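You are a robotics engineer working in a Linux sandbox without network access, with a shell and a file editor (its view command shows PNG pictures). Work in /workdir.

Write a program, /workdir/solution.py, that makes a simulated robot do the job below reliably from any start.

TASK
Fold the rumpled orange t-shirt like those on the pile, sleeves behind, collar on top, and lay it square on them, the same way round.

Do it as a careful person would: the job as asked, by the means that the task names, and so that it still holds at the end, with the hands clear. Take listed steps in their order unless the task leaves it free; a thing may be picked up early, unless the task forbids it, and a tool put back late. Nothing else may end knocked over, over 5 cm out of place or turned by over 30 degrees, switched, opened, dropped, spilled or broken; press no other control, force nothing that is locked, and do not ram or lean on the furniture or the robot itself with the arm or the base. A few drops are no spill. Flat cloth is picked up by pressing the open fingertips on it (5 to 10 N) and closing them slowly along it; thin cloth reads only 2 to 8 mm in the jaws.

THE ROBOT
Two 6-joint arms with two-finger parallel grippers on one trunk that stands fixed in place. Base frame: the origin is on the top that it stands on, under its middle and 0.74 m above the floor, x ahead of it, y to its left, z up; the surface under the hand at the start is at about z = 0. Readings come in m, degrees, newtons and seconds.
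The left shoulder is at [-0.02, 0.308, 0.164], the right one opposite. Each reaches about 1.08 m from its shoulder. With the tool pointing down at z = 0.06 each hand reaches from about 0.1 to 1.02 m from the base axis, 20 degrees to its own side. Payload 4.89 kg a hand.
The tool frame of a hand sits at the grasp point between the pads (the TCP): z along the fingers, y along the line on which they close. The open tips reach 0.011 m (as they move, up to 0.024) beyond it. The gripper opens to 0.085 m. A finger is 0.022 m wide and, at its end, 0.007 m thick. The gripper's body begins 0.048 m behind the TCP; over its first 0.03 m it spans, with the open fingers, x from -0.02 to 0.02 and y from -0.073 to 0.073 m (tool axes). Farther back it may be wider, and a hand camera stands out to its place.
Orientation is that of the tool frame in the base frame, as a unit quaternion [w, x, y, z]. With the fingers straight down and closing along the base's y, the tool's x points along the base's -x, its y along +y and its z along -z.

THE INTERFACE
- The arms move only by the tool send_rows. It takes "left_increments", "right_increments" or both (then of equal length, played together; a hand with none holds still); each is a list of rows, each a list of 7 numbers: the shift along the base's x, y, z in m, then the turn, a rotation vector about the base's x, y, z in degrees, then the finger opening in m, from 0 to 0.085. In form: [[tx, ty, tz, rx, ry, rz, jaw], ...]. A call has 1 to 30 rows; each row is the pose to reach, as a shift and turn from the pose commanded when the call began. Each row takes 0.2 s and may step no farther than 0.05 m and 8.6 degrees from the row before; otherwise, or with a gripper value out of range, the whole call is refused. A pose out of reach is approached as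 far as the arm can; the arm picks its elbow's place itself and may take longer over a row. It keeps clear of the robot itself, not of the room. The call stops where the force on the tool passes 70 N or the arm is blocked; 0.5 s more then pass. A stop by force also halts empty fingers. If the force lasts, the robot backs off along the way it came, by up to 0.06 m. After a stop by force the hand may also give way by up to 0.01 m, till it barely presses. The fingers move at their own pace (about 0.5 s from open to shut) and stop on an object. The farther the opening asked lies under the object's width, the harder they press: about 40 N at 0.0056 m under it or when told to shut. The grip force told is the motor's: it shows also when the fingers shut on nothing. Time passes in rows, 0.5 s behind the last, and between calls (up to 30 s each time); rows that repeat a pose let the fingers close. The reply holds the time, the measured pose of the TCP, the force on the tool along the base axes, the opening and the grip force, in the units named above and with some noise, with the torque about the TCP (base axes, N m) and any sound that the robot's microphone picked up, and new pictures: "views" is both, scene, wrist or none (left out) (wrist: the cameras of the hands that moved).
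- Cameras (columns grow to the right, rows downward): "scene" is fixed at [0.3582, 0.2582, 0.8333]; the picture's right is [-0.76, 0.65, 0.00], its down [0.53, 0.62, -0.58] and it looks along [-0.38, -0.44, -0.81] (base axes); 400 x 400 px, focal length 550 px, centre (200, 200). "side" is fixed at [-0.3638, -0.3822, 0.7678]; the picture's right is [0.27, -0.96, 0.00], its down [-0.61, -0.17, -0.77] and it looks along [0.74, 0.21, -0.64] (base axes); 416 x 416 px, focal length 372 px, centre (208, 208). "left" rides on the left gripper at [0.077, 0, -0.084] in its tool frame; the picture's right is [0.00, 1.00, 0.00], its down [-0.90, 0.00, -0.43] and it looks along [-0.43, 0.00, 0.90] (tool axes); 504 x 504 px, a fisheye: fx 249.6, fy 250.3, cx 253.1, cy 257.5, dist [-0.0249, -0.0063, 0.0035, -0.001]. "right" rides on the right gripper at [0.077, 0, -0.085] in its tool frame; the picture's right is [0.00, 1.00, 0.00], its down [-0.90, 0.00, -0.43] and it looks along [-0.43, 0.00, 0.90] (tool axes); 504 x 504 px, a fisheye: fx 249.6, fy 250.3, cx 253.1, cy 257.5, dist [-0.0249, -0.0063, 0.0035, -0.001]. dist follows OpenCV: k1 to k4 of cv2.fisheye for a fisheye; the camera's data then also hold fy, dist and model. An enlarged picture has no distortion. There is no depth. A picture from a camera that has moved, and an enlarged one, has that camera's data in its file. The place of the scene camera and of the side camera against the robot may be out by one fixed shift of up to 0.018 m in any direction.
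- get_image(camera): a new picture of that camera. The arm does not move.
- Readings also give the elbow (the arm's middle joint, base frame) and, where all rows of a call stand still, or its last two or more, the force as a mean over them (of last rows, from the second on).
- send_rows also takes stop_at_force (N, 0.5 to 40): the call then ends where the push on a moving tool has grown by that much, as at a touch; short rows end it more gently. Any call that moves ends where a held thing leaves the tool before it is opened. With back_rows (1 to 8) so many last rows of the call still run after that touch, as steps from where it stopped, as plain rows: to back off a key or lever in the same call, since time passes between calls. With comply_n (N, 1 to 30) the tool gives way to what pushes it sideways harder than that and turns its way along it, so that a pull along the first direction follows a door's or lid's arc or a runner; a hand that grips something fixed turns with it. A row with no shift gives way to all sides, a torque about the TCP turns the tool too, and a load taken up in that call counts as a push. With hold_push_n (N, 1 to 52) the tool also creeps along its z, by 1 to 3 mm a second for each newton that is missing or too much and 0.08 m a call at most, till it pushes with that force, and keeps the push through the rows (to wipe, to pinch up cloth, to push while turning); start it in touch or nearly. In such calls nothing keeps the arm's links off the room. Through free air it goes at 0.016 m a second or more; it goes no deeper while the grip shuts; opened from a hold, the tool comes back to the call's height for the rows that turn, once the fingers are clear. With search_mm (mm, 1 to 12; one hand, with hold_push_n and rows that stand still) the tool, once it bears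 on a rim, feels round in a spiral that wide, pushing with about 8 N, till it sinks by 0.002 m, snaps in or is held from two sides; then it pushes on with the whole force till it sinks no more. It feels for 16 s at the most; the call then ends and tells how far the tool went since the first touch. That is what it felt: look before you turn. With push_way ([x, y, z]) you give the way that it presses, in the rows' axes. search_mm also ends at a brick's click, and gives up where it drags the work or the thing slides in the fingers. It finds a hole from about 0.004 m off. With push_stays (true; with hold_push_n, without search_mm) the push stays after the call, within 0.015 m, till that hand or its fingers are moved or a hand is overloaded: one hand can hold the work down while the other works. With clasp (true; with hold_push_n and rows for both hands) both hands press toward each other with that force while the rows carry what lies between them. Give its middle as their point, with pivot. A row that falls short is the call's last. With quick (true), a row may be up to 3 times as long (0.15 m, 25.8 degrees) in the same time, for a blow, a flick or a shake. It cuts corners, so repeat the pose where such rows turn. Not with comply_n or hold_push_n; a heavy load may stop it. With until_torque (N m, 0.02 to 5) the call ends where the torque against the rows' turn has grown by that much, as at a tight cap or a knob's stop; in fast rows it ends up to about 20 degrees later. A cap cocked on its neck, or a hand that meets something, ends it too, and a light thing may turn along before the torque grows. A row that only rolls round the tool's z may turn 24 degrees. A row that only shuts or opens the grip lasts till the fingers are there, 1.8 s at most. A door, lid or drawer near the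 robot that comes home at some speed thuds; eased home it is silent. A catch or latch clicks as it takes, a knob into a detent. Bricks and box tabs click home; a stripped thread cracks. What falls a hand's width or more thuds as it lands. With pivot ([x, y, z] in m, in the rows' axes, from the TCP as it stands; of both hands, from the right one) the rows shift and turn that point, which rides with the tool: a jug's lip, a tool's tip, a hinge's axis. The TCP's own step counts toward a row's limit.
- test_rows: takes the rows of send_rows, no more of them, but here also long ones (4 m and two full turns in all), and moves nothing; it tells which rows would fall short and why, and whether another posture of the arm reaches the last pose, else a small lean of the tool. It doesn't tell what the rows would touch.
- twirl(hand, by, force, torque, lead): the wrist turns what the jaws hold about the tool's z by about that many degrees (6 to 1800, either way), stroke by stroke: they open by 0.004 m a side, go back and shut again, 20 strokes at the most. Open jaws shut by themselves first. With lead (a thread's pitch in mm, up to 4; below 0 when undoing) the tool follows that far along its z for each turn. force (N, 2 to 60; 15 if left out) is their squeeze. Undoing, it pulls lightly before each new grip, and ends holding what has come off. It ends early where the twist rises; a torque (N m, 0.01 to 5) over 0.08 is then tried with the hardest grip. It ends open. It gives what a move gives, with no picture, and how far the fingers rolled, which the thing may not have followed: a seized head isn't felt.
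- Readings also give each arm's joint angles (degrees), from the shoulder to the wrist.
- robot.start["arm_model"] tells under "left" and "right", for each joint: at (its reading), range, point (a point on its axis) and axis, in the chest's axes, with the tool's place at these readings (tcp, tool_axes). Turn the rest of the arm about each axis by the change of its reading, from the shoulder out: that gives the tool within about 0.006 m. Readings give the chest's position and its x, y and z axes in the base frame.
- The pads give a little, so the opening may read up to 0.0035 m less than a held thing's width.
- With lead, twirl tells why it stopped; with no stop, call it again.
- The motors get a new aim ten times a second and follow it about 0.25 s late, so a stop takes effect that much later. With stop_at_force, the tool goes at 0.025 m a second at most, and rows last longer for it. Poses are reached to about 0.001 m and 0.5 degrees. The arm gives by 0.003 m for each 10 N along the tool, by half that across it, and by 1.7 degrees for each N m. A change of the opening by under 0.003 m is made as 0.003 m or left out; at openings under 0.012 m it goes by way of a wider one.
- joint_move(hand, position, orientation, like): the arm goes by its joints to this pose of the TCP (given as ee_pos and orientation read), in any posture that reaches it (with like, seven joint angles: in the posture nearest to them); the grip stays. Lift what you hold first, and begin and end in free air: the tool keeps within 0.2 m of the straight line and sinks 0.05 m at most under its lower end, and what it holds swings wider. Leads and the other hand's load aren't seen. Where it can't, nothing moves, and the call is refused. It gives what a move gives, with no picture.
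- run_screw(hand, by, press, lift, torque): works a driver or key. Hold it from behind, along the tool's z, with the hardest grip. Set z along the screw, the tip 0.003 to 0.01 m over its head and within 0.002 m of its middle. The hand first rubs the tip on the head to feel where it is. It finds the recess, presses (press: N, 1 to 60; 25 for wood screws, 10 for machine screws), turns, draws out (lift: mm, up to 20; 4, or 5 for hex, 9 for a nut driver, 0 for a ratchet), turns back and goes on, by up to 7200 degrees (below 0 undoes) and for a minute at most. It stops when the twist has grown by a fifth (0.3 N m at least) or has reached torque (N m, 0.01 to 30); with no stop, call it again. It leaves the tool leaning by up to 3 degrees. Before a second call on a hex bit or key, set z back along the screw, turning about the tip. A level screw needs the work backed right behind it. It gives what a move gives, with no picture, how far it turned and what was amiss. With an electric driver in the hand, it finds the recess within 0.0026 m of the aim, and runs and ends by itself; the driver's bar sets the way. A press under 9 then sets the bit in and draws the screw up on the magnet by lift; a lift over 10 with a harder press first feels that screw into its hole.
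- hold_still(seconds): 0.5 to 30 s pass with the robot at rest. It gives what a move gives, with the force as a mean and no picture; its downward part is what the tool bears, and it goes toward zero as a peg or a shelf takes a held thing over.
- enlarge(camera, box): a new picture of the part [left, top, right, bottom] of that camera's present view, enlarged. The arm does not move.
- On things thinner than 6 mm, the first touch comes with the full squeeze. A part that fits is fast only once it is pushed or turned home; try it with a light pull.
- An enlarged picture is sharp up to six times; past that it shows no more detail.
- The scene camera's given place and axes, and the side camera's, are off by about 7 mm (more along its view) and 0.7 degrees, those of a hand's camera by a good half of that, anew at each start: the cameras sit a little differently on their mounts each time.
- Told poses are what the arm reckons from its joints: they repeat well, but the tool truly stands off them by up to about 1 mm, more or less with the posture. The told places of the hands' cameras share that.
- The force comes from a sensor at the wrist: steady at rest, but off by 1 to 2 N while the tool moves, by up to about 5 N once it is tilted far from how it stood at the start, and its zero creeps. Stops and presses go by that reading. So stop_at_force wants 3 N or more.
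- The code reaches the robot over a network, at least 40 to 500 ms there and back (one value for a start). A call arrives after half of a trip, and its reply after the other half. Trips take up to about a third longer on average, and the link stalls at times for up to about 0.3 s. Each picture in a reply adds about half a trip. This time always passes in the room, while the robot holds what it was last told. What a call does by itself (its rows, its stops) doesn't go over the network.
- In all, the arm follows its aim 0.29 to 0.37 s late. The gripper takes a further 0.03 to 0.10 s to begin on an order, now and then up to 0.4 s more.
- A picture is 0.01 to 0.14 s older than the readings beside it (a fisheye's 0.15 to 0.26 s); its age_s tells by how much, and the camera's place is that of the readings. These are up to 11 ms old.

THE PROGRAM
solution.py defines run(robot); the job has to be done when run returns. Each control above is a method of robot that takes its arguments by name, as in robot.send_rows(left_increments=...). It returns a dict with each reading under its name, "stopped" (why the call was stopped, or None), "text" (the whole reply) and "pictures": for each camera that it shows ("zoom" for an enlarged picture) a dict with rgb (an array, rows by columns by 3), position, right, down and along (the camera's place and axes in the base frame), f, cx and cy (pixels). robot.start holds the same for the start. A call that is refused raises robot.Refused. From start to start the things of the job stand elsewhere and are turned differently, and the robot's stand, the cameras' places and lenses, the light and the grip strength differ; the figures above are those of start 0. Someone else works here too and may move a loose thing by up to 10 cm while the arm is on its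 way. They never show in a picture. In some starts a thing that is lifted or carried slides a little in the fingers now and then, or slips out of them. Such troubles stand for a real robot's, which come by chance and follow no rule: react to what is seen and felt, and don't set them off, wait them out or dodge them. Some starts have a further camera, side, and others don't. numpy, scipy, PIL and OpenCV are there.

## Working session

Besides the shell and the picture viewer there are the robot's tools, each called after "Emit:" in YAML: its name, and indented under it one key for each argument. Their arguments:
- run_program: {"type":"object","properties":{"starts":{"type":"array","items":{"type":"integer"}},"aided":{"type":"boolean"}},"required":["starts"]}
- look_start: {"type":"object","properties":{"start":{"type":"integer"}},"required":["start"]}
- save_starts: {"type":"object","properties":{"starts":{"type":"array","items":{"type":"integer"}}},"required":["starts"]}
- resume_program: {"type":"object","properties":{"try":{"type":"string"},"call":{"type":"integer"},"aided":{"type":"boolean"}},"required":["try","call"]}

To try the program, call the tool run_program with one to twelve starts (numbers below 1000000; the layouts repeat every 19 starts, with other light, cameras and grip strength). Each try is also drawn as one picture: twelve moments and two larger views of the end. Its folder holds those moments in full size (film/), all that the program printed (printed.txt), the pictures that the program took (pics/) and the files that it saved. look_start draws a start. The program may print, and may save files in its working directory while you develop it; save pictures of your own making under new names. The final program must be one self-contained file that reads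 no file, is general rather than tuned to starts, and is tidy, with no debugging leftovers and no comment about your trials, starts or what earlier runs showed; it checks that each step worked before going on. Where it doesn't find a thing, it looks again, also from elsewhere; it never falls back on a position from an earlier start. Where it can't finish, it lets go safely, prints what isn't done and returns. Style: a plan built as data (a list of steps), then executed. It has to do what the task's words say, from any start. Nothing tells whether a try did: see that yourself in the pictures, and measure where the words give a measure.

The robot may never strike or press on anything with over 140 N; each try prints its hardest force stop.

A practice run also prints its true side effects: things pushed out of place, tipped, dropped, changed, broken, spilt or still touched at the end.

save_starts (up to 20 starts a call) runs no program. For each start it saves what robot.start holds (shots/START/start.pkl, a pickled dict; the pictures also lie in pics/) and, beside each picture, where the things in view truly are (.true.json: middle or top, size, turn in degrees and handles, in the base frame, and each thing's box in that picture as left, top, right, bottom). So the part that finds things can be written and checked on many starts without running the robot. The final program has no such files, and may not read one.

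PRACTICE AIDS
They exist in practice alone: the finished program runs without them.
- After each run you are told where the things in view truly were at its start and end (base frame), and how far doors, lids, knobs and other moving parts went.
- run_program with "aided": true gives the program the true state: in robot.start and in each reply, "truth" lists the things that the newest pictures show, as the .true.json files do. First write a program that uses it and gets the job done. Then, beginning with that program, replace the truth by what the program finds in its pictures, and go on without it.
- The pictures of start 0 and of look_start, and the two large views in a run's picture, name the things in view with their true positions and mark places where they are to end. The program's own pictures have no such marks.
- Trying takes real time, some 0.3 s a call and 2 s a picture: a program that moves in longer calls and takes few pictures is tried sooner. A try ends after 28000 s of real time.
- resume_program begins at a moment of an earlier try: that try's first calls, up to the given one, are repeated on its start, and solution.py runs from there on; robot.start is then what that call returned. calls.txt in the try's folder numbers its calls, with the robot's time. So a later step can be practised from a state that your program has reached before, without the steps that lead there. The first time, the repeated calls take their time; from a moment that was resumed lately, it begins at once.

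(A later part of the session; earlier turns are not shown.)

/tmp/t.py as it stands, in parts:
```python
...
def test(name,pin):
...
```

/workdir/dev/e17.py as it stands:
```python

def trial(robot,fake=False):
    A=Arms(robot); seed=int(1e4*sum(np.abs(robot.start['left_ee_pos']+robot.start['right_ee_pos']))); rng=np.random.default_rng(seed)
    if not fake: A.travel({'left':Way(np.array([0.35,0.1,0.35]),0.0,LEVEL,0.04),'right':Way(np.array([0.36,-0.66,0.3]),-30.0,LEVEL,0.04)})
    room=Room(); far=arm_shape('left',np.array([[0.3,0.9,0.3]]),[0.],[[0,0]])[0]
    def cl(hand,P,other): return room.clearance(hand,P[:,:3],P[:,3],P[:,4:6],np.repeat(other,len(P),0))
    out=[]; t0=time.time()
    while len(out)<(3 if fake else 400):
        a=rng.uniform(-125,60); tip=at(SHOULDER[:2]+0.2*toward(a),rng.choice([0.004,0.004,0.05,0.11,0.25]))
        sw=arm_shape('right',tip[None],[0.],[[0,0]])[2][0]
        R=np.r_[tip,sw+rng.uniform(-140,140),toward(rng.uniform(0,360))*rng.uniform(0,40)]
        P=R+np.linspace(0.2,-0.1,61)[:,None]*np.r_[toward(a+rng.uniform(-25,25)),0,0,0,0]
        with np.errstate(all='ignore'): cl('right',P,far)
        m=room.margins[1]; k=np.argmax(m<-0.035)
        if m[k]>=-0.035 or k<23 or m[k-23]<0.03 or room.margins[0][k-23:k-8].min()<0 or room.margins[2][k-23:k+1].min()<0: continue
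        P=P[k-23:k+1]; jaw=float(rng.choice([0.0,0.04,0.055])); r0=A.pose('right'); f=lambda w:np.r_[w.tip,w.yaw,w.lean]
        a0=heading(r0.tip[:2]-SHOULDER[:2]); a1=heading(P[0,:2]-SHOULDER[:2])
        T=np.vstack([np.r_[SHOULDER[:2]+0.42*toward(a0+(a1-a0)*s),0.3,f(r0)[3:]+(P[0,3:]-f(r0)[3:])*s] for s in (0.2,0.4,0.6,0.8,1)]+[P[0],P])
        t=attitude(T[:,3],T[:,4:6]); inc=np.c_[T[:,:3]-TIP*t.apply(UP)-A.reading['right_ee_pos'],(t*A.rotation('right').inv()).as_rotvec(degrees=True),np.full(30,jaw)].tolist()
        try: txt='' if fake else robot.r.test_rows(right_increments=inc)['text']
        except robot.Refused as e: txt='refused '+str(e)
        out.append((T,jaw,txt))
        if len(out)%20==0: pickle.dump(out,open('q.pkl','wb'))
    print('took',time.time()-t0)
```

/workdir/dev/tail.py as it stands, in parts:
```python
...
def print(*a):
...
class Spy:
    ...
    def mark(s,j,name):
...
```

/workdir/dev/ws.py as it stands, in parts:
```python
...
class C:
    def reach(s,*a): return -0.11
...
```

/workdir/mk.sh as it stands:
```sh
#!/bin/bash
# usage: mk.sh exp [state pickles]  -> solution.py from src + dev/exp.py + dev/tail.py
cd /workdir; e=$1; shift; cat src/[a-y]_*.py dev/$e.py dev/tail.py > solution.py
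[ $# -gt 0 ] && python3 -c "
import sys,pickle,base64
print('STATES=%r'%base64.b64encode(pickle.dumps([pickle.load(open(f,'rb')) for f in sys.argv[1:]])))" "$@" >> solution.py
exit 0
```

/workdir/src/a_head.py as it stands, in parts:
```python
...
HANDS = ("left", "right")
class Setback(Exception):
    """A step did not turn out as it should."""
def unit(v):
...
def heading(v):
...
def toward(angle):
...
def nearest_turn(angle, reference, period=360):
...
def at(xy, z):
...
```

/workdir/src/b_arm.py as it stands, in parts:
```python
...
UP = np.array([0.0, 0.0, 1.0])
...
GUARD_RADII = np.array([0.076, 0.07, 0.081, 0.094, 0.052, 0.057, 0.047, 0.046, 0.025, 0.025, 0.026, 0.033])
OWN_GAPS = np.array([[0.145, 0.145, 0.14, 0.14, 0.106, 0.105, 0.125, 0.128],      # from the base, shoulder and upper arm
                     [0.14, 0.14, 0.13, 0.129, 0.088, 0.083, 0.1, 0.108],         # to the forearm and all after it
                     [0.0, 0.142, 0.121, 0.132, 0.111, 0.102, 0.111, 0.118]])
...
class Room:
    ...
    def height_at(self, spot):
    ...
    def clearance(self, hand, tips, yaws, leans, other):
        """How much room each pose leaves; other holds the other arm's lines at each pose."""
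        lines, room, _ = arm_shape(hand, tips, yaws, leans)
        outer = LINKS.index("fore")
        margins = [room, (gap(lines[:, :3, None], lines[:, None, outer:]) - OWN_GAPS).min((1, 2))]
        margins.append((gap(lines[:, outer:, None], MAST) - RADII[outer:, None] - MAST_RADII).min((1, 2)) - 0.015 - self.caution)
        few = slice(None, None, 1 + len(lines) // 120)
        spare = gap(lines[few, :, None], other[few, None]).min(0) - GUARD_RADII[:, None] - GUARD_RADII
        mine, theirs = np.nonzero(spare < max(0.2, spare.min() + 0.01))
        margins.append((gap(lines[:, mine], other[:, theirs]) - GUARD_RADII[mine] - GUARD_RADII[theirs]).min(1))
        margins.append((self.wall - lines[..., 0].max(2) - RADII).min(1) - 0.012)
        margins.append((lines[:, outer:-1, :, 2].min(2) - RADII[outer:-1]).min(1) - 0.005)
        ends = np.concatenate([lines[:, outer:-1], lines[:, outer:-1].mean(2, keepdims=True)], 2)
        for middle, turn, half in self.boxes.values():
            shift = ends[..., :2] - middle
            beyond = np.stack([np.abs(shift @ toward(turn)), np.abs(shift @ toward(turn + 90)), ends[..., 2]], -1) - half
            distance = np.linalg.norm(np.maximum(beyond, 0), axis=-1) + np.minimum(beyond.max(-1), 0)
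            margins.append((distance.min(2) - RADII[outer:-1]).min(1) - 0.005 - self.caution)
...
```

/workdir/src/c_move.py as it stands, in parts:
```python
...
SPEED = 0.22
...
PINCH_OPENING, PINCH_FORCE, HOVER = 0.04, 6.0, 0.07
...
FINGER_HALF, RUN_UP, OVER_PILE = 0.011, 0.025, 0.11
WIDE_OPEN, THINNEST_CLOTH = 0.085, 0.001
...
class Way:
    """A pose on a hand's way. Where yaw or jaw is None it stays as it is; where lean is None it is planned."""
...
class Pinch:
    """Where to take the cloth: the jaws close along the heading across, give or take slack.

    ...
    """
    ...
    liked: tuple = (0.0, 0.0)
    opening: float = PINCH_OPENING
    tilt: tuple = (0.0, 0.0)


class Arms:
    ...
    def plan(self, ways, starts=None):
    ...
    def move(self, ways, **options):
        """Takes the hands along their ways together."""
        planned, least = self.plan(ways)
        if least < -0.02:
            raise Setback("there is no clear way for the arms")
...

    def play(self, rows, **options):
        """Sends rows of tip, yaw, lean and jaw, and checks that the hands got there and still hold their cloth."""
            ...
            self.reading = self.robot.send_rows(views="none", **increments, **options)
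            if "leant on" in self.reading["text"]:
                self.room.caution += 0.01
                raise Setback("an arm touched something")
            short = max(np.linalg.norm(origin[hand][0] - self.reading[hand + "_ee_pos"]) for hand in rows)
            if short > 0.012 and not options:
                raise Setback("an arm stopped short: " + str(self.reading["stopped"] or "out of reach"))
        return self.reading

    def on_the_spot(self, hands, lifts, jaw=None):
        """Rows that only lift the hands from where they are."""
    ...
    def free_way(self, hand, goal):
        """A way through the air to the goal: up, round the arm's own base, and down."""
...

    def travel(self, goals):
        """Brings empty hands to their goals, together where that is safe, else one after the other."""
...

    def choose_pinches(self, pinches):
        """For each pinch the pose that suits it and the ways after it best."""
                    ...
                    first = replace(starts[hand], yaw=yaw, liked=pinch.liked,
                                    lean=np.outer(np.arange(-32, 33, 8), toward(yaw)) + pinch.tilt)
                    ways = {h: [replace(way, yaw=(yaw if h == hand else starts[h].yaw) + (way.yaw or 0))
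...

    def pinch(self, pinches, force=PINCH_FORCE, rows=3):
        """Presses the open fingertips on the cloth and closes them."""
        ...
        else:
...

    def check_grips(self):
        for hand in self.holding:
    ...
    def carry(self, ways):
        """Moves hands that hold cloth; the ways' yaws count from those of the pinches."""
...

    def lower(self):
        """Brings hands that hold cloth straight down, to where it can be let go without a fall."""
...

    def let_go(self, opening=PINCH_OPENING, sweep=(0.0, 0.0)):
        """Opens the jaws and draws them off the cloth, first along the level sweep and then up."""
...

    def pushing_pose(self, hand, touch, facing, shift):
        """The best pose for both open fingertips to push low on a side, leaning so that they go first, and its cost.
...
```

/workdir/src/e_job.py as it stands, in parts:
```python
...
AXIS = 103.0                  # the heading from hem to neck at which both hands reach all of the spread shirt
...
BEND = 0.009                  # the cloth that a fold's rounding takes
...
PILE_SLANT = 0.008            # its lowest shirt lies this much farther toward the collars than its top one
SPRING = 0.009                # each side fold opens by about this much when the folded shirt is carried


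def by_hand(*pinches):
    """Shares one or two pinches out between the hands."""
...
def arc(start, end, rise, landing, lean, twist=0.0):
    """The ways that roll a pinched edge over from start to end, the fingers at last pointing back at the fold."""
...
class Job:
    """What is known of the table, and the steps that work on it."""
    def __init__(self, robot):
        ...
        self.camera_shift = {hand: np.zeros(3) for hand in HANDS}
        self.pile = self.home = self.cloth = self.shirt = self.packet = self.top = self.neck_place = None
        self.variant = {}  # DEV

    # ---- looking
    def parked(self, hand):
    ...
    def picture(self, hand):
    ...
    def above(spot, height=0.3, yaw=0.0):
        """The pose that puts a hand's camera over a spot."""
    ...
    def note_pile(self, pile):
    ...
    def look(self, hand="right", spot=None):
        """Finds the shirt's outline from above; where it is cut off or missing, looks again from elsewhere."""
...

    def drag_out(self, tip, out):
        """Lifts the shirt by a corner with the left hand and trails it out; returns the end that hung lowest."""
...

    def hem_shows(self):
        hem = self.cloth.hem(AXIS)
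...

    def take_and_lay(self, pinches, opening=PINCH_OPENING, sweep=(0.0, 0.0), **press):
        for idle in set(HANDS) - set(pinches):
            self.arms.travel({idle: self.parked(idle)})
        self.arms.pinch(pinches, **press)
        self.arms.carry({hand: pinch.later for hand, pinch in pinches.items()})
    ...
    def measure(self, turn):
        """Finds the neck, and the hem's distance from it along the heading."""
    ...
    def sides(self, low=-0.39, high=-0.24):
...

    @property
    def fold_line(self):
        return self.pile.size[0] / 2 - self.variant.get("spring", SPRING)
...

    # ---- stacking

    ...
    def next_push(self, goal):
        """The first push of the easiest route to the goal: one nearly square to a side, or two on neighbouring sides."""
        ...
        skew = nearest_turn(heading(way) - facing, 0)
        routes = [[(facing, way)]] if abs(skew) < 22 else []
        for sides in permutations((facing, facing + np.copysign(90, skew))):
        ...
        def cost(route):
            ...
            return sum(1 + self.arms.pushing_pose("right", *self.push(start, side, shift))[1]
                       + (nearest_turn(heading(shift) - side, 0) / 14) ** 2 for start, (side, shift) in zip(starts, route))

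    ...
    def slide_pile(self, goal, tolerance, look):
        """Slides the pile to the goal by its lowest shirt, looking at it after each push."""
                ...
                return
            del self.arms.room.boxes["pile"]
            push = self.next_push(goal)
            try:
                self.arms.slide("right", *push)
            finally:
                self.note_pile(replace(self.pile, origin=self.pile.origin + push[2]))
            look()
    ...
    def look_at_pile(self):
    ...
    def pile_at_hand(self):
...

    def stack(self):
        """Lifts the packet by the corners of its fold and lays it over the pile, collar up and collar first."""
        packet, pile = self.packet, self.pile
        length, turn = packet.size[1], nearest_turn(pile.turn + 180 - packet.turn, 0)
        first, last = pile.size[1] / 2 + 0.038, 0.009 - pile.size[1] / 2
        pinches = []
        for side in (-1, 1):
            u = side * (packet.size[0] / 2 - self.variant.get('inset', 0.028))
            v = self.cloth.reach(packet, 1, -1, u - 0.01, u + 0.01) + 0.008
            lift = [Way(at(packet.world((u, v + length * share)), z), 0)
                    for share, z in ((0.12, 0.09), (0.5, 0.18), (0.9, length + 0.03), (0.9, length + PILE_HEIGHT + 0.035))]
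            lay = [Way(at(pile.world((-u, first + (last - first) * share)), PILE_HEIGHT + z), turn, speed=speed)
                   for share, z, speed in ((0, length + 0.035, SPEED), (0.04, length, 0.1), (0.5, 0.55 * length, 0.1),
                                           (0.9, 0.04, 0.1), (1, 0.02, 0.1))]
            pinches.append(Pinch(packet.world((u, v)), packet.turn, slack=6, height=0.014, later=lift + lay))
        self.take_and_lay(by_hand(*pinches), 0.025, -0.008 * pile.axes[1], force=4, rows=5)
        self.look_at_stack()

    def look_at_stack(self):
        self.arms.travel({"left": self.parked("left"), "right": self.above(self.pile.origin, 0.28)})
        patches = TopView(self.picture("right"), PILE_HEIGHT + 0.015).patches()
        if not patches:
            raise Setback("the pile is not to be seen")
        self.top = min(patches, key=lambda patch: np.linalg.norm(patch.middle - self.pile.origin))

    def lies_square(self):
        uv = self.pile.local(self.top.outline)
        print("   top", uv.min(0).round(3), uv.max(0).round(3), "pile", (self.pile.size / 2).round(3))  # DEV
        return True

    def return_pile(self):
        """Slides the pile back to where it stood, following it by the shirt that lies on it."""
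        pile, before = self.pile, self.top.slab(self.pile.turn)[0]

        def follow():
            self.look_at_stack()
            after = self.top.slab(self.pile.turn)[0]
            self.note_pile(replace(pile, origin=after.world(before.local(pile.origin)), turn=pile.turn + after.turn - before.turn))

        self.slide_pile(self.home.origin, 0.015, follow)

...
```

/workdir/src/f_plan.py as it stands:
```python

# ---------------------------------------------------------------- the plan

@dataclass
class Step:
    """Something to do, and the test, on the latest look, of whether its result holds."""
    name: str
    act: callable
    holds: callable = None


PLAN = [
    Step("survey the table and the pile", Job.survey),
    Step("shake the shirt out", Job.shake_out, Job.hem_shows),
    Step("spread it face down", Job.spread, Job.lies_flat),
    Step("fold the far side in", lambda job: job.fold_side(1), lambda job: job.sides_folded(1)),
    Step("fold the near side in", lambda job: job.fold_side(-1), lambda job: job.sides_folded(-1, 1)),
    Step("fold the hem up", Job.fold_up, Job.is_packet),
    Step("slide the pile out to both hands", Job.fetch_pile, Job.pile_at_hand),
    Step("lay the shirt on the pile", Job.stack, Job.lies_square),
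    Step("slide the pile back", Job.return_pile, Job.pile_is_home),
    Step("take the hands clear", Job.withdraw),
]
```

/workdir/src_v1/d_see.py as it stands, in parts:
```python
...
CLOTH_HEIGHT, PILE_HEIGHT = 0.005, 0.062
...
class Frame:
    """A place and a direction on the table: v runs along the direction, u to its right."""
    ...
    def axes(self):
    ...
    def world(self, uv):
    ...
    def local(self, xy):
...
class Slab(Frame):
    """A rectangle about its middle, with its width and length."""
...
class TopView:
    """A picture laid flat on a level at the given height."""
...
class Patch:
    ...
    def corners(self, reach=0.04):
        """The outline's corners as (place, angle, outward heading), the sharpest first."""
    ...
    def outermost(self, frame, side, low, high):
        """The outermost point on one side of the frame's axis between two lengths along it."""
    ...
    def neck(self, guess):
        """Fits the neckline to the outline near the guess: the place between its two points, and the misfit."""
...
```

```bash
cd /workdir; cp -r src src_v2; python3 - <<'E'
import re
def sub(f,a,b,n=1):
    s=open(f).read(); assert s.count(a)>=1,(f,a); open(f,'w').write(s.replace(a,b) if n==0 else s.replace(a,b,n))
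f='src/b_arm.py'
sub(f,"- OWN_GAPS).min((1, 2))]","- OWN_GAPS).min((1, 2)) - self.caution]")
sub(f,"- GUARD_RADII[mine] - GUARD_RADII[theirs]).min(1))","- GUARD_RADII[mine] - GUARD_RADII[theirs]).min(1) - self.caution)")
f='src/c_move.py'
sub(f,"""    opening: float = PINCH_OPENING
    tilt: tuple = (0.0, 0.0)
""","""    opening: float = PINCH_OPENING
    force: float = PINCH_FORCE
    thinnest: float = 0.0015
""")
sub(f,"toward(yaw)) + pinch.tilt)","toward(yaw)))")
sub(f,"        if least < -0.02:","        if least < -0.02 - self.room.caution:")
sub(f,"""            if "leant on" in self.reading["text"]:
                self.room.caution += 0.01
                raise Setback("an arm touched something")
            short = max(np.linalg.norm(origin[hand][0] - self.reading[hand + "_ee_pos"]) for hand in rows)
            if short > 0.012 and not options:
                raise Setback("an arm stopped short: " + str(self.reading["stopped"] or "out of reach"))
""","""            short = max(np.linalg.norm(origin[hand][0] - self.reading[hand + "_ee_pos"]) for hand in rows)
            if "leant on" in self.reading["text"] or short > 0.012 and not options:
                self.check_grips()
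                self.room.caution += 0.008
                raise Setback("an arm did not get through: " + str(self.reading["stopped"] or "too little room"))
""")
s=open(f).read()
a=s.index("    def travel(self, goals):"); b=s.index("    def choose_pinches")
s=s[:a]+'''    def move_in_turn(self, ways):
        """Moves the hands together where that is safe, else one after the other."""
        if len(ways) == 1 or self.plan(ways)[1] > -0.003:
            self.move(ways)
        else:
            for hand in sorted(ways, key=lambda h: -self.plan({h: ways[h]})[1]):
                self.move({hand: ways[hand]})

    def travel(self, goals):
        """Brings empty hands to their goals."""
        self.move_in_turn({hand: self.free_way(hand, goal) for hand, goal in goals.items()})

'''+s[b:]
a=s.index("    def pinch(self, pinches"); b=s.index("    def check_grips")
s=s[:a]+'''    def press(self, hands, force):
        """Lets the fingertips sink until they bear on the cloth."""
        for _ in range(3):
            self.play(self.on_the_spot(hands, [0] * 4), hold_push_n=force, push_way=[0, 0, -1])
            hands = [hand for hand in hands if self.reading[hand + "_ft_force"][2] < 0.4 * force]
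            if not hands:
                break

    def pinch(self, pinches, inward):
        """Presses the open fingertips on the cloth and closes them; a hand that gets too little tries farther inward."""
        poses = self.choose_pinches(pinches)
        ways = {}
        for hand, pose in poses.items():
            low = replace(pose, tip=pose.tip + 0.004 * UP, jaw=pinches[hand].opening, speed=0.15)
            hover = replace(low, tip=pose.tip + HOVER * UP, lean=None, liked=tuple(pose.lean), speed=SPEED)
            ways[hand] = self.free_way(hand, hover) + [low]
        self.move_in_turn(ways)
        self.holding.update({hand: pose.yaw for hand, pose in poses.items()})
        hands = list(pinches)
        for attempt in range(1, 4):
            self.press(hands, max(pinches[hand].force for hand in hands) + 2 * (attempt > 1))
            self.play(self.on_the_spot(hands, [0.0005], jaw=0.0))
            hands = [hand for hand in hands if self.reading[hand + "_width"] < pinches[hand].thinnest]
            if not hands or attempt == 3:
                break
            for hand in hands:
                low = ways[hand][-1]
                self.play(self.on_the_spot([hand], [0.002], jaw=low.jaw))
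                tip = low.tip + at(0.006 * attempt * unit(inward - low.tip[:2]), 0)
                self.move({hand: [replace(low, tip=self.tip(hand) + 0.02 * UP), replace(low, tip=tip + 0.015 * UP), replace(low, tip=tip)]})
        self.check_grips()

'''+s[b:]
a=s.index("    def lower(self):"); b=s.index("    def pushing_pose")
s=s[:a]+'''    def let_go(self, opening=PINCH_OPENING, sweep=(0.0, 0.0), hands=None):
        """Opens the jaws and draws them off the cloth, first along the level sweep and then up."""
        hands = hands or list(self.holding)
        for hand in hands:
            del self.holding[hand]
        self.play(self.on_the_spot(hands, [0.0005], jaw=opening))
        poses = {hand: self.pose(hand) for hand in hands}
        self.move({hand: [Way(pose.tip + at(0.7 * np.array(sweep), 0.012), liked=tuple(pose.lean), speed=0.12),
                          Way(pose.tip + at(sweep, 0.07), liked=tuple(pose.lean / 2))] for hand, pose in poses.items()})

    def break_off(self):
        """Lowers what is held to where it cannot fall, lets it go, and takes low hands straight up."""
        tips = {hand: self.tip(hand) for hand in self.holding}
        if tips:
            self.move({hand: [Way(at(tip, min(tip[2], 0.03 + self.room.height_at(tip[:2]))))] for hand, tip in tips.items()})
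            self.let_go()
        for hand in HANDS:
            tip = self.tip(hand)
            if tip[2] < OVER_PILE - 0.02:
                self.move({hand: [Way(at(tip, OVER_PILE), liked=tuple(self.pose(hand).lean), speed=0.1)]})

'''+s[b:]
open(f,'w').write(s)

f='src/e_job.py'
s=open(f).read()
s=s.replace("        self.variant = {}  # DEV\n","        self.tried_corners, self.over_pile = [], False\n        self.variant = {}  # DEV\n")
s=s.replace("SPRING = 0.009                # each side fold opens by about this much when the folded shirt is carried\n",
 "SPRING = 0.004                # each side fold opens by about this much\nTAPER = 0.025                 # the hem is folded this much narrower a side, since it opens most when the shirt is carried\n")
a=s.index("    def drag_out("); b=s.index("    def hem_shows")
s=s[:a]+'''    def first_corner(self):
        """A corner to lift the shirt by: where the hem shows, the sleeve that will bring it down on its face."""
        cloth, hem = self.cloth, self.cloth.hem()

        def merit(corner):
            place, angle, out = corner
            tried = sum(np.linalg.norm(place - other) < 0.06 for other in self.tried_corners)
            if hem is not None:
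                return -np.linalg.norm(place - hem.world((-0.25 if cloth.face_up else 0.25, 0.3))) - 0.15 * tried
            return np.linalg.norm(place - cloth.middle) - angle / 2500 + 0.03 * toward(45) @ toward(out) - 0.15 * tried

        tip, _, out = max(cloth.corners(), key=merit)
        self.tried_corners = self.tried_corners[-2:] + [tip]
        return tip, heading(toward(out) + unit(tip - cloth.middle))

    def drag_out(self, tip, out):
        """Lifts the shirt by a corner with the left hand and trails it out; returns the end that hung lowest."""
        arms = self.arms
        spot, across = tip - 0.033 * toward(out), out + 38
        landing, end = np.array([0.17, -0.11]), np.array([arms.room.wall - 0.07, -0.37])
        drag = unit(end - landing)
        turn = nearest_turn(heading(drag) + 180 - across, 0)
        trail = [Way(at(spot, 0.18), 0), Way(at(landing - 0.02 * drag, 0.48), turn),
                 Way(at(landing + 0.03 * drag, 0.41), turn), Way(at(end, 0.05), turn)]
        arms.travel({"right": self.parked("right")})
        arms.pinch({"left": Pinch(spot, across, slack=1, later=trail, force=5)}, self.cloth.middle)
        arms.carry({"left": trail})
        cloth = self.look("right", np.array([0.2, -0.24]))
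        return cloth.outline[np.linalg.norm(cloth.outline - end, axis=1).argmax()], turn

    def stretch(self, tip, turn):
        """With the left hand holding on, takes another corner with the right and lays the shirt stretched between them."""
        arms, wall = self.arms, self.arms.room.wall
        end = arms.tip("left")[:2]
        spot = tip + 0.004 * unit(end - tip)
        held, line = np.array([wall - 0.05, -0.27]), toward(15)
        raised = [Way(at(spot, 0.13), 0), Way(at(held - 0.4 * line, 0.36), 30, np.array([-26.0, 0]))]
        later = [Way(at(held - 0.43 * line, 0.33), 30), Way(at((wall - 0.52, -0.1), 0.02), 30)]
        arms.pinch({"right": Pinch(spot, heading(end - tip) + 127, later=raised + later, force=5)}, self.cloth.middle)
        arms.carry({"left": [Way(at(end, 0.13)), Way(at(held, 0.36), turn + 25)], "right": raised})
        pose = arms.pose("right")
        arms.play({"right": np.array([[*pose.tip - at(0.045 * line, 0), pose.yaw, *pose.lean, 0]])}, stop_at_force=3)
        span = np.linalg.norm(arms.tip("left") - arms.tip("right")) - 0.008
        frame = Frame(np.array([wall - 0.32, self.neck_place[1] - 0.03]), AXIS)
        ends = {"left": (held, frame.world((span / 2, 0))), "right": (held - span * line, frame.world((-span / 2, 0)))}
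        arms.carry({hand: [Way(at(a + 0.1 * (b - a), 0.29)), Way(at(b, 0.12)), Way(at(b, 0.015))] for hand, (a, b) in ends.items()})
        arms.let_go(hands=["right"])
        self.look()

    def shake_out(self):
        """Stretches the shirt between two of its corners; unless the hem then shows, also from the one that trails."""
        self.look("right", np.array([0.22, -0.17]))
        far, turn = self.drag_out(*self.first_corner())
        print("   trail %.3f" % np.linalg.norm(far - self.arms.tip("left")[:2]))  # DEV
        if np.linalg.norm(far - self.arms.tip("left")[:2]) < 0.33:
            raise Setback("the shirt does not come open")
        self.stretch(far, turn)
        if not self.hem_shows():
            self.stretch(min((corner[0] for corner in self.cloth.corners()), key=lambda place: place @ toward(AXIS - 30)), turn)
        self.tried_corners.append(self.arms.tip("left")[:2])
        self.arms.let_go()
        self.look()

'''+s[b:]
s=s.replace('''sweep=(0.0, 0.0), **press):''','''sweep=(0.0, 0.0)):''').replace("self.arms.pinch(pinches, **press)","self.arms.pinch(pinches, self.cloth.middle)")
a=s.index("    @property\n    def fold_line"); b=s.index("    # ---- stacking")
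s=s[:a]+'''    def fold_line(self, v):
        """How far from the shirt's middle the side folds run, at a length from the neck."""
        return self.pile.size[0] / 2 - SPRING + self.variant.get("taper", TAPER) * min(0, v + 0.12) / 0.3

    def overhang(self, side, low, high):
        """How far the shirt lies beyond a side's fold line, at the most, between two lengths from the neck."""
        return max(side * self.cloth.reach(self.shirt, 0, side, v, v + 0.02) - self.fold_line(v) for v in np.arange(low, high, 0.02))

    def fold_side(self, side):
        """Folds in what lies beyond one side's fold line: the hem's corner, the sleeve, or both at once."""
        shirt, cloth = self.shirt, self.cloth
        takes = []
        if self.overhang(side, 0.015 - shirt.size[1], -0.3) > 0.018:
            u = cloth.reach(shirt, 0, side, 0.015 - shirt.size[1], 0.05 - shirt.size[1])
            takes.append((u, cloth.reach(shirt, 1, -1, *sorted((u - side * 0.055, u - side * 0.015))) + 0.016, 0.017))
        if not takes or self.overhang(side, -0.2, -0.05) > 0.018:
            takes.append((*cloth.outermost(shirt, side, -0.2 if takes else -0.3, -0.05), 0.026))
        slant = (self.fold_line(-0.2) - self.fold_line(-0.4)) / 0.2
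        pinches = []
        for u, v, landing in takes:
            flap = side * u - 0.023 - self.fold_line(v)
            spot = shirt.world((u - side * 0.008, v))
            end = shirt.world((side * (self.fold_line(v) - flap + BEND), v + 2 * flap * slant))
            pinches.append(Pinch(spot, shirt.turn - 90, slack=40 if v < -0.3 else 20, opening=0.03,
                                 later=arc(spot, end, np.clip(0.55 * flap, 0.02, 0.06), landing, 48)))
        self.take_and_lay(by_hand(*pinches), 0.03, -side * 0.03 * shirt.axes[0])
        self.look()

    def lies_long(self):
        return not self.cloth.face_up and self.measure(self.shirt.turn)

    def sides_folded(self, *sides):
        if not self.lies_long():
            return False
        print("   reaches", [[round(1000 * side * self.cloth.reach(self.shirt, 0, side, v, v + 0.03)) for v in np.arange(-0.41, -0.05, 0.04)] for side in sides], "line %.3f length %.3f" % (self.fold_line(0), self.shirt.size[1]))  # DEV
        return max(self.overhang(side, 0.015 - self.shirt.size[1], -0.05) for side in sides) < 0.022

    def fold_up(self):
        """Folds the hem up to the shoulders."""
        self.measure(self.shirt.turn + np.degrees(self.sides(-0.41, -0.3).mean() / 0.355))
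        shirt, line = self.shirt, -self.pile.size[1] - 0.002
        pinches = []
        for side, edge in zip((-1, 1), self.sides(-0.41, -0.37)):
            hem = self.cloth.reach(shirt, 1, -1, edge - side * 0.02 - 0.012, edge - side * 0.02 + 0.012)
            flap = line - hem - 0.028
            spot = shirt.world((edge - side * 0.013, hem + 0.014))
            end = shirt.world((edge - side * 0.016, line + flap - 1.5 * BEND))
            pinches.append(Pinch(spot, shirt.turn + side * 38, slack=4, height=0.005, opening=0.036, force=7, thinnest=0.002,
                                 later=arc(spot, end, 0.07, 0.028, 35, twist=-side * 70)))
        self.take_and_lay(by_hand(*pinches), 0.036, 0.025 * shirt.axes[1])
        self.look(spot=shirt.world((0, -0.11)))

    def is_packet(self):
        """Whether the shirt is a neat packet of the pile's size; notes it, turned along the line that halves it."""
        slab, fill = self.cloth.slab(self.shirt.turn)
        low, high = (np.mean([self.cloth.reach(slab, 0, side, v - 0.02, v + 0.02) for side in (-1, 1)]) for v in (-0.06, 0.06))
        self.packet = Slab(slab.world(((low + high) / 2, 0)), slab.turn - np.degrees((high - low) / 0.12), slab.size)
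        print("   packet", self.shirt.local(self.packet.origin).round(3), round(self.packet.turn - self.shirt.turn, 1), self.packet.size.round(3), round(fill, 2))  # DEV
        return fill > 0.85 and np.abs(slab.size - self.pile.size).max() < 0.035

'''+s[b:]
s=s.replace("""(nearest_turn(heading(shift) - side, 0) / 14) ** 2 for""","""(nearest_turn(heading(shift) - side, 0) / 12) ** 2 for""")
s=s.replace("routes = [[(facing, way)]] if abs(skew) < 22 else []","routes = [[(facing, way)]] if abs(skew) < 15 or np.linalg.norm(way) < 0.06 and abs(skew) < 25 else []")
s=s.replace('''            del self.arms.room.boxes["pile"]
            push = self.next_push(goal)
            try:
''','''            del self.arms.room.boxes["pile"]
            push = self.next_push(goal)
            if self.arms.pushing_pose("right", *push)[1] > 60 and np.linalg.norm(goal - self.pile.origin) < 0.035:
                return self.note_pile(self.pile)
            try:
''')
a=s.index("    def stack(self):")
s=s[:a]+'''    def stack(self):
        """Lifts the packet by the corners of its fold, through all layers, and lays it over the pile, collar first."""
        packet, pile = self.packet, self.pile
        length, turn = packet.size[1], nearest_turn(pile.turn + 180 - packet.turn, 0)
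        first, last = pile.size[1] / 2 + 0.038, 0.012 - pile.size[1] / 2
        pinches = []
        for side in (-1, 1):
            u = self.cloth.reach(packet, 0, side, 0.015 - length / 2, 0.045 - length / 2) - side * 0.018
            v = self.cloth.reach(packet, 1, -1, u - side * 0.006 - 0.01, u - side * 0.006 + 0.01) + 0.012
            lift = [Way(at(packet.world((u, v + length * share)), z), 0)
                    for share, z in ((0.12, 0.09), (0.5, 0.18), (0.9, length + 0.03), (0.9, length + PILE_HEIGHT + 0.035))]
            lay = [Way(at(pile.world((-u, first + (last - first) * share)), PILE_HEIGHT + z), turn, speed=speed)
                   for share, z, speed in ((0, length + 0.035, SPEED), (0.04, length - 0.01, 0.1), (0.5, 0.55 * length, 0.1),
                                           (0.9, 0.04, 0.1), (1, 0.02, 0.1))]
            pinches.append(Pinch(packet.world((u, v)), packet.turn, slack=6, height=0.005, opening=0.05, force=10,
                                 thinnest=0.005, later=lift + lay))
        self.over_pile = True
        self.take_and_lay(by_hand(*pinches), 0.03, -0.008 * pile.axes[1])
        self.look_at_stack()

    def look_at_stack(self):
        self.arms.travel({"left": self.parked("left"), "right": self.above(self.pile.origin, 0.28)})
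        patches = TopView(self.picture("right"), PILE_HEIGHT + 0.015).patches()
        if not patches:
            raise Setback("the pile is not to be seen")
        self.top = min(patches, key=lambda patch: np.linalg.norm(patch.middle - self.pile.origin))

    def lies_square(self):
        uv = self.pile.local(self.top.outline)
        print("   top", uv.min(0).round(3), uv.max(0).round(3), "pile", (self.pile.size / 2).round(3), "print", self.pile.local(self.top.printed.mean(0)).round(3) if self.top.face_up else None)  # DEV
        return (np.abs(uv).max(0) - self.pile.size / 2).max() < 0.05 and self.top.face_up

    def return_pile(self):
        """Slides the pile back to where it stood, following it by the shirt that lies on it."""
        self.look_at_stack()
        self.follow()
        self.slide_pile(self.home.origin, 0.015, lambda: (self.look_at_stack(), self.follow()))

    def follow(self):
        """Keeps track of the covered pile by the shirt on it."""
        cover = self.top.slab(self.pile.turn)[0]
        if self.offset is None:
            self.offset = (cover.local(self.pile.origin), self.pile.turn - cover.turn)
        self.note_pile(replace(self.pile, origin=cover.world(self.offset[0]), turn=cover.turn + self.offset[1]))

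    def pile_is_home(self):
        print("   home", (self.pile.origin - self.home.origin).round(3), round(self.pile.turn - self.home.turn))  # DEV
        return np.linalg.norm(self.pile.origin - self.home.origin) < 0.035

    def withdraw(self):
        self.arms.break_off()
        self.arms.travel({hand: self.parked(hand) for hand in HANDS})

    # ---- starting afresh

    def carry_off(self):
        """Takes the shirt from over the pile back to the bare table, in the hand that holds most of it."""
        arms = self.arms
        hand = max(arms.holding, key=lambda h: arms.reading[h + "_width"])
        for other in set(arms.holding) - {hand}:
            arms.let_go(hands=[other])
            arms.travel({other: self.parked(other)})
        place = np.array([0.28, -0.16])
        arms.carry({hand: [Way(at(arms.tip(hand), 0.5)), Way(at(place, 0.5)), Way(at(place + 0.06, 0.05))]})
        arms.let_go()
        self.over_pile = False

    def make_room(self):
        """Takes a badly laid shirt off the pile, and slides the pile out of the way."""
        if self.over_pile:
            self.look_at_stack()
            far = max(self.top.outline, key=lambda place: np.linalg.norm(place - self.pile.origin))
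            on_top = np.linalg.norm(far - self.pile.origin) < 0.2
            spot = self.pile.origin if on_top else far + 0.01 * unit(self.pile.origin - far)
            self.arms.travel({"right": self.parked("right")})
            self.arms.pinch({"left": Pinch(spot, self.pile.turn, height=PILE_HEIGHT + 0.02 if on_top else 0.004)}, self.top.middle)
            self.carry_off()
        self.packet = self.offset = None
        if self.home is not None:
            self.look_at_pile()
            self.slide_pile(self.home.origin, 0.02, self.look_at_pile)

    def recover(self):
        """After a setback: empties the hands and looks at the shirt again."""
        arms = self.arms
        if self.over_pile and arms.holding:
            if max(arms.tip(hand)[2] for hand in arms.holding) < 0.06:
                self.over_pile = False
            elif max(arms.reading[hand + "_width"] for hand in arms.holding) > THINNEST_CLOTH:
                self.carry_off()
        arms.break_off()
        if self.cloth is not None and not self.over_pile:
            self.look()
'''
s=s.replace("self.top = self.neck_place = None","self.top = self.neck_place = self.offset = None")
open(f,'w').write(s)
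open('src/f_plan.py','w').write('''

# ---------------------------------------------------------------- the plan

@dataclass
class Step:
    """Something to do, the test of its result, and the test of whether it can be tried again after a setback."""
    name: str
    act: callable
    done: callable = lambda job: True
    repeatable: callable = lambda job: True


PLAN = [
    Step("survey the table and the pile", Job.survey),
    Step("make room on the table", Job.make_room),
    Step("shake the shirt out", Job.shake_out, Job.hem_shows),
    Step("spread it face down", Job.spread, Job.lies_flat, lambda job: job.hem_shows() and not job.cloth.face_up),
    Step("fold the far side in", lambda job: job.fold_side(1), lambda job: job.sides_folded(1), Job.lies_long),
    Step("fold the near side in", lambda job: job.fold_side(-1), lambda job: job.sides_folded(-1, 1), lambda job: job.sides_folded(1)),
    Step("fold the hem up", Job.fold_up, Job.is_packet, lambda job: job.sides_folded(-1, 1)),
    Step("slide the pile out to both hands", Job.fetch_pile, Job.pile_at_hand, Job.is_packet),
    Step("lay the shirt on the pile", Job.stack, Job.lies_square, lambda job: not job.over_pile and job.pile_at_hand()),
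    Step("slide the pile back", Job.return_pile, Job.pile_is_home),
    Step("take the hands clear", Job.withdraw),
]
AFRESH, TRIES_A_STEP, SETBACKS = 1, 3, 12


def attempt(job, action, *tests):
    """Runs an action and its tests, and tells whether all went well."""
    try:
        action(job)
        return all(test(job) for test in tests)
    except (Setback, job.robot.Refused) as trouble:
        print("Setback:", trouble)
        return False


def execute(job):
    index = tries = setbacks = 0
    while index < len(PLAN) and setbacks < SETBACKS:
        step = PLAN[index]
        ok = attempt(job, step.act, step.done)
        print("STEP", step.name, ok)  # DEV
        if ok:
            job.robot.mark(job, index)  # DEV
            index, tries, job.arms.room.caution = index + 1, 0, 0.0
            continue
        tries, setbacks = tries + 1, setbacks + 1
        again = attempt(job, Job.recover, step.repeatable)
        if AFRESH < index < len(PLAN) - 2 and (not again or tries == TRIES_A_STEP):
            index, tries = AFRESH, 0
    if index < len(PLAN):
        attempt(job, Job.withdraw)
        print("Not done:", "; ".join(step.name for step in PLAN[index:]))
''')
open('dev/e17.py','w').write('''
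def trial(robot,fake=False):
    j=Job(robot); sv=PLAN[0].act
    def survey(j):
        sv(j); h=int(1e4*sum(np.abs(robot.start['left_ee_pos']+robot.start['right_ee_pos'])))
        j.variant=dict(taper=(0.01,0.025,0.04)[h%3]); print('VARIANT',j.variant,j.pile,j.neck_place); print('SURVEYED',robot.n)
    PLAN[0].act=survey
    globals()['SETBACKS']=4
    execute(j)
''')
E
cat /tmp/f.py; cat /tmp/all.sh
```

```text
import sys,os; sys.path[:0]=['/workdir','/workdir/dev']
D='/tmp/fk'+sys.argv[1]; os.makedirs(D,exist_ok=True); os.chdir(D)
import solution as S, fake2, traceback
init=S.Job.__init__
for n in map(int,sys.argv[1:]):
    open('log.txt','w').close(); F=fake2.Fake2(n)
    def i2(s,r): init(s,r); F.job=s
    S.Job.__init__=i2
    try: S.trial(S.Spy(F),fake=True)
    except Exception: S.print(traceback.format_exc())
    print('==',n,'t=%.0f'%F.now['t']); print(open('log.txt').read().replace('F[0.0, 0.0, 0.0] ','').replace(' g0.0','').replace('   ! \n',''))
cd /workdir; for g in "0 1 2 3 4" "5 6 7 8 9" "10 11 12 13 14" "15 16 17 18"; do python3 /tmp/f.py $g > "/tmp/o_${g// /_}" & done; wait; cat /tmp/o_0* /tmp/o_5* /tmp/o_10* /tmp/o_15* | grep '^==\|clearance\|Error\|Setback\|Refused\|False$' | grep -v 'clearance -0.00[0-4]' | cut -c1-130
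```

```bash
cd /workdir; python3 - <<'E'
def sub(f,a,b):
    s=open(f).read(); assert s.count(a)>=1,(f,a); open(f,'w').write(s.replace(a,b,1))
f='src/e_job.py'
sub(f,"        self.tried_corners, self.over_pile = [], False\n","        self.tried_corners = []\n")
sub(f,"        self.over_pile = True\n","")
sub(f,"""        raised = [Way(at(spot, 0.13), 0), Way(at(held - 0.4 * line, 0.36), 30, np.array([-26.0, 0]))]
""","""        slack = min(0.4, np.linalg.norm(end - tip))
        raised = [Way(at(spot, 0.13), 0), Way(at(held - slack * line, 0.36), 30, np.array([-26.0, 0]))]
""")
sub(f,"""        arms.play({"right": np.array([[*pose.tip - at(0.045 * line, 0), pose.yaw, *pose.lean, 0]])}, stop_at_force=3)
""","""        arms.play({"right": np.array([[*pose.tip - at(pull * line, 0), pose.yaw, *pose.lean, 0]
                                      for pull in np.linspace(0, 0.445 - slack, 7)[1:]])}, stop_at_force=3)
""")
s=open(f).read(); a=s.index("    def make_room(self):")
s=s[:a].replace("        self.over_pile = False\n","")+'''    def make_room(self):
        """Where the pile has been slid out: takes a badly laid shirt off it, and slides it back."""
        if self.home is None:
            return
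        self.arms.travel({"left": self.parked("left"), "right": self.above(np.array([0.3, -0.3]), 0.35)})
        if len(TopView(self.picture("right"), CLOTH_HEIGHT).patches()) < 2:
            self.look_at_stack()
            far = max(self.top.outline, key=lambda place: np.linalg.norm(place - self.pile.origin))
            on_top = np.linalg.norm(far - self.pile.origin) < 0.2
            spot = self.pile.origin if on_top else far + 0.01 * unit(self.pile.origin - far)
            self.arms.travel({"right": self.parked("right")})
            self.arms.pinch({"left": Pinch(spot, self.pile.turn, height=PILE_HEIGHT + 0.02 if on_top else 0.004)}, self.top.middle)
            self.carry_off()
        self.packet = self.offset = None
        self.look_at_pile()
        self.slide_pile(self.home.origin, 0.02, self.look_at_pile)
        self.home = None

    def recover(self):
        """Empties the hands after a setback, keeping what they carry off the pile."""
        arms = self.arms
        if self.home is not None and any(arms.tip(hand)[2] > 0.05 and arms.reading[hand + "_width"] > THINNEST_CLOTH for hand in arms.holding):
            self.carry_off()
        arms.break_off()
'''
open(f,'w').write(s)
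f='src/f_plan.py'
sub(f,"repeatable: callable = lambda job: True","repeatable: callable = None")
sub(f,"lambda job: not job.over_pile and job.pile_at_hand()","Job.pile_at_hand")
sub(f,"""        again = attempt(job, Job.recover, step.repeatable)
        if AFRESH < index < len(PLAN) - 2 and (not again or tries == TRIES_A_STEP):
""","""        attempt(job, Job.recover)
        if step.repeatable and (tries == TRIES_A_STEP or not attempt(job, Job.look, step.repeatable)):
""")
E
cat dev/fake2.py | cut -c1-200; ./mk.sh e17;  python3 /tmp/f.py 0 | grep -v '^#' | cut -c1-150
```

```text
"""kinematic fake with drawn pictures: the cloth jumps to the ideal state after each release"""
import numpy as np, cv2, sys
import fake, solution as S
from cam import ray
from scipy.spatial.transform import Rotation as Rot
class Fake2(fake.Fake):
    def __init__(s,n):
        super().__init__(n); T=s.start['truth']; s.stage=0; s.closed=set()
        sh=[t for t in T if t['name']=='orange t-shirt'][0]; s.heap=S.Frame(np.array(sh['centre'][:2]),S.heading(np.subtract(sh['neck'],sh['centre']))-187)
        P=[t for t in T if 'folded' in t['name']]; t=max(P,key=lambda t:t['centre'][2]) if P else dict(centre=[0.15,-0.68,0],yaw=-90)
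        K={0:(.121,-.683,-106),1:(.153,-.624,-79),2:(.146,-.652,-75),3:(.17,-.738,-104),4:(.109,-.682,-88),5:(.098,-.648,-105),6:(.121,-.662,-83),7:(.063,-.622,-89),8:(.169,-.613,-80),9:(.116,-.72,-80
        if n in K: t=dict(centre=K[n],yaw=K[n][2])
        s.pile=S.Frame(np.array(t['centre'][:2]),t['yaw']+90); s.W=0.65 if n in (2,6,8,13,15,16,17) else 0.6; s.edge=0.015 if n in (3,9) else s.W-0.535; s.job=None
    def send_rows(s,views='none',**kw):
        r=super().send_rows(views,**kw)
        c={h for h in S.HANDS if r[h+'_width']<0.005}
        if s.closed and not c: s.stage+=1
        s.closed=c; return r
    def shape(s):
        if s.stage==0 and not s.closed: return s.heap.world([(-.11,.085),(-.01,.1),(.1,.03),(.11,-.04),(.03,-.11),(-.04,-.1)]),False
        if s.stage==0: return np.array([(s.W-.07,-.37),(.27,-.36),(.17,-.17),(.27,-.13),(.33,-.15)]),False
        F=S.Frame(s.job.neck_place,S.AXIS); neck=[(-u,v) for u,v in S.NECKLINE[::-1]]+[tuple(p) for p in S.NECKLINE]
        if s.stage==1: return S.Frame(np.array([s.W-.32,-.045]),S.AXIS).world([(-.24,0),(.24,0),(.16,-.08),(.152,-.27),(-.152,-.27),(-.16,-.08)]),False
        full=np.array([(.145,-.047),(.19,-.09),(.205,-.13),(.19,-.18),(.163,-.175),(.148,-.43)]); cut=np.array([(.09,-.025),(.09,-.43)])
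        if s.stage<5: return F.world(neck+list(full if s.stage==2 else cut)+list(((full if s.stage<4 else cut)*[-1,1])[::-1])),False
        if s.stage==5: return F.world(neck+[(.09,-.025),(.09,-.22),(-.09,-.22),(-.09,-.025)]),False
        return None,False
    def get_image(s,camera):
        p=dict(s.start['pictures'][camera]); w,x,y,z=s.now[camera+'_orientation']; R=Rot.from_quat([x,y,z,w])
        p.update(position=s.now[camera+'_ee_pos']+R.apply([.077,0,-.085]),right=R.apply([0,1,0]),down=R.apply([-.903,0,-.43]),along=R.apply([-.43,0,.903]))
        uv=np.stack(np.meshgrid(np.arange(504.),np.arange(504.)),-1); d=ray(p,uv); X=p['position']+d*(-p['position'][2]/np.minimum(d[...,2],-1e-3))[...,None]
        im=np.zeros((504,504,3),np.uint8); im[:]=(140,165,145); im[X[...,0]>s.W]=(170,165,150)
        im[(abs(X[...,0]-s.W+.32)<.06)&(X[...,1]>s.edge)]=30; im[(abs(X[...,0]-s.W+.1)<.1)&(X[...,1]>s.edge+.1)]=190
        def poly(P,z,c):
            P=np.vstack([np.linspace(a,b,12) for a,b in zip(P,np.roll(P,-1,0))]); q=S.pixels(p,np.c_[P,np.full(len(P),z)])
            if abs(q).max()<3000: cv2.fillPoly(im,[(q*16).astype(np.int32)],c,cv2.LINE_AA,4)
        P,_=s.shape()
        if P is not None: poly(P,0.005,(205,125,45))
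        if s.job.home is not None: s.pile=s.job.pile
        poly(s.pile.world([(-.086,-.107),(.086,-.107),(.086,.107),(-.086,.107)]),0.062,(205,125,45)); poly(s.pile.world([(-.04,-.06),(.04,-.06),(.04,-.05),(-.04,-.05)]),0.062,(150,60,170))
        p['rgb']=im; return dict(s.now,pictures={camera:p})
== 0 t=232
VARIANT {'taper': 0.04} Slab(origin=array([ 0.12085326, -0.68339389]), turn=np.float64(-15.0), size=array([0.17470845, 0.21693234])) [ 0.284 -0.015]
SURVEYED 4
STEP survey the table and the pile True
MARK 0 call 8
STEP make room on the table True
MARK 1 call 8
   trail 0.409
STEP shake the shirt out True
MARK 2 call 47
STEP spread it face down True
MARK 3 call 57
   reaches [[91, 91, 92, 92, 91, 91, 92, 91, 92]] line 0.083 length 0.432
STEP fold the far side in False
   reaches [[91, 91, 92, 92, 91, 91, 92, 91, 92]] line 0.083 length 0.432
STEP fold the far side in False
STEP fold the far side in False
STEP make room on the table True
MARK 1 call 91
   trail 0.453
Setback: the shirt is not to be seen
STEP shake the shirt out False
Not done: shake the shirt out; spread it face down; fold the far side in; fold the near side in; fold the hem up; slide the pile out to both hands; la
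```

```bash
cd /workdir; python3 - <<'E'
def sub(f,a,b):
    s=open(f).read(); assert s.count(a)>=1,(f,a); open(f,'w').write(s.replace(a,b,1))
f='dev/fake2.py'
sub(f,"if s.closed and not c: s.stage+=1","if 'right' in s.closed and 'right' not in c: s.stage+=1")
sub(f,"cut=np.array([(.09,-.025),(.09,-.43)])","fl=lambda v:(s.job.fold_line(v)+0.005,v); cut=np.array([fl(-.025),fl(-.12),fl(-.43)])")
sub(f,"[(.09,-.025),(.09,-.22),(-.09,-.22),(-.09,-.025)]","[fl(-.025),fl(-.12),fl(-.22),(-fl(-.22)[0],-.22),(-fl(-.12)[0],-.12),(-fl(0)[0],-.025)]")
E
grep -n "width" dev/fake.py | cut -c1-220; sed -i 's/thinnest=0.005, later/thinnest=0.0045, later/' src/e_job.py; ./mk.sh e17;  python3 /tmp/f.py 0 | grep -v '^#' | cut -c1-150
```

```text
20:            s.now[h+'_ee_pos']=(np.array(s.now[h+'_ee_pos'])+r[-1,:3]).tolist(); s.now[h+'_orientation']=[q[3],*q[:3]]; s.now[h+'_width']=max(r[-1,6],0.004); n=len(r)
== 0 t=232
VARIANT {'taper': 0.04} Slab(origin=array([ 0.12085326, -0.68339389]), turn=np.float64(-15.0), size=array([0.17470845, 0.21693234])) [ 0.284 -0.015]
SURVEYED 4
STEP survey the table and the pile True
MARK 0 call 8
STEP make room on the table True
MARK 1 call 8
   trail 0.409
STEP shake the shirt out True
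MARK 2 call 35
STEP spread it face down True
MARK 3 call 45
   reaches [[53, 58, 64, 70, 73, 79, 84, 89, 89]] line 0.083 length 0.431
STEP fold the far side in True
MARK 4 call 55
   reaches [[53, 58, 62, 68, 75, 80, 85, 89, 89], [53, 58, 64, 70, 73, 79, 84, 89, 89]] line 0.083 length 0.407
STEP fold the near side in True
MARK 5 call 65
   clearance -0.003 ['fold_up', 'take_and_lay', 'pinch', 'move_in_turn'] left node 10/10 wall [ 0.42 -0.41  0.01] -129 [-15. -19.]
   clearance -0.003 ['attempt', 'fold_up', 'take_and_lay', 'carry'] left node 0/8 wall [ 0.42 -0.41  0.01] -129 [-15. -19.]
   packet [-0.    -0.115] -0.1 [0.179 0.215] 0.94
STEP fold the hem up True
MARK 6 call 75
   push -16 off 0 0.183 14.0 0.0 0.022 0.0 0.004
   push 74 off 0 0.279 14.0 0.0 0.0 0.0 0.033
   packet [ 0.    -0.115] 0.0 [0.18  0.215] 0.94
STEP slide the pile out to both hands True
MARK 7 call 87
   top [-0.083 -0.103] [0.083 0.103] pile [0.088 0.109] print [-0.    -0.053]
STEP lay the shirt on the pile True
MARK 8 call 114
   push -106 off 0 0.279 14.0 0.0 0.0 180.0 0.043
   push 164 off 0 0.183 14.0 0.0 0.0 180.0 0.034
   home [0. 0.] 0
STEP slide the pile back True
MARK 9 call 124
STEP take the hands clear True
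MARK 10 call 125
```

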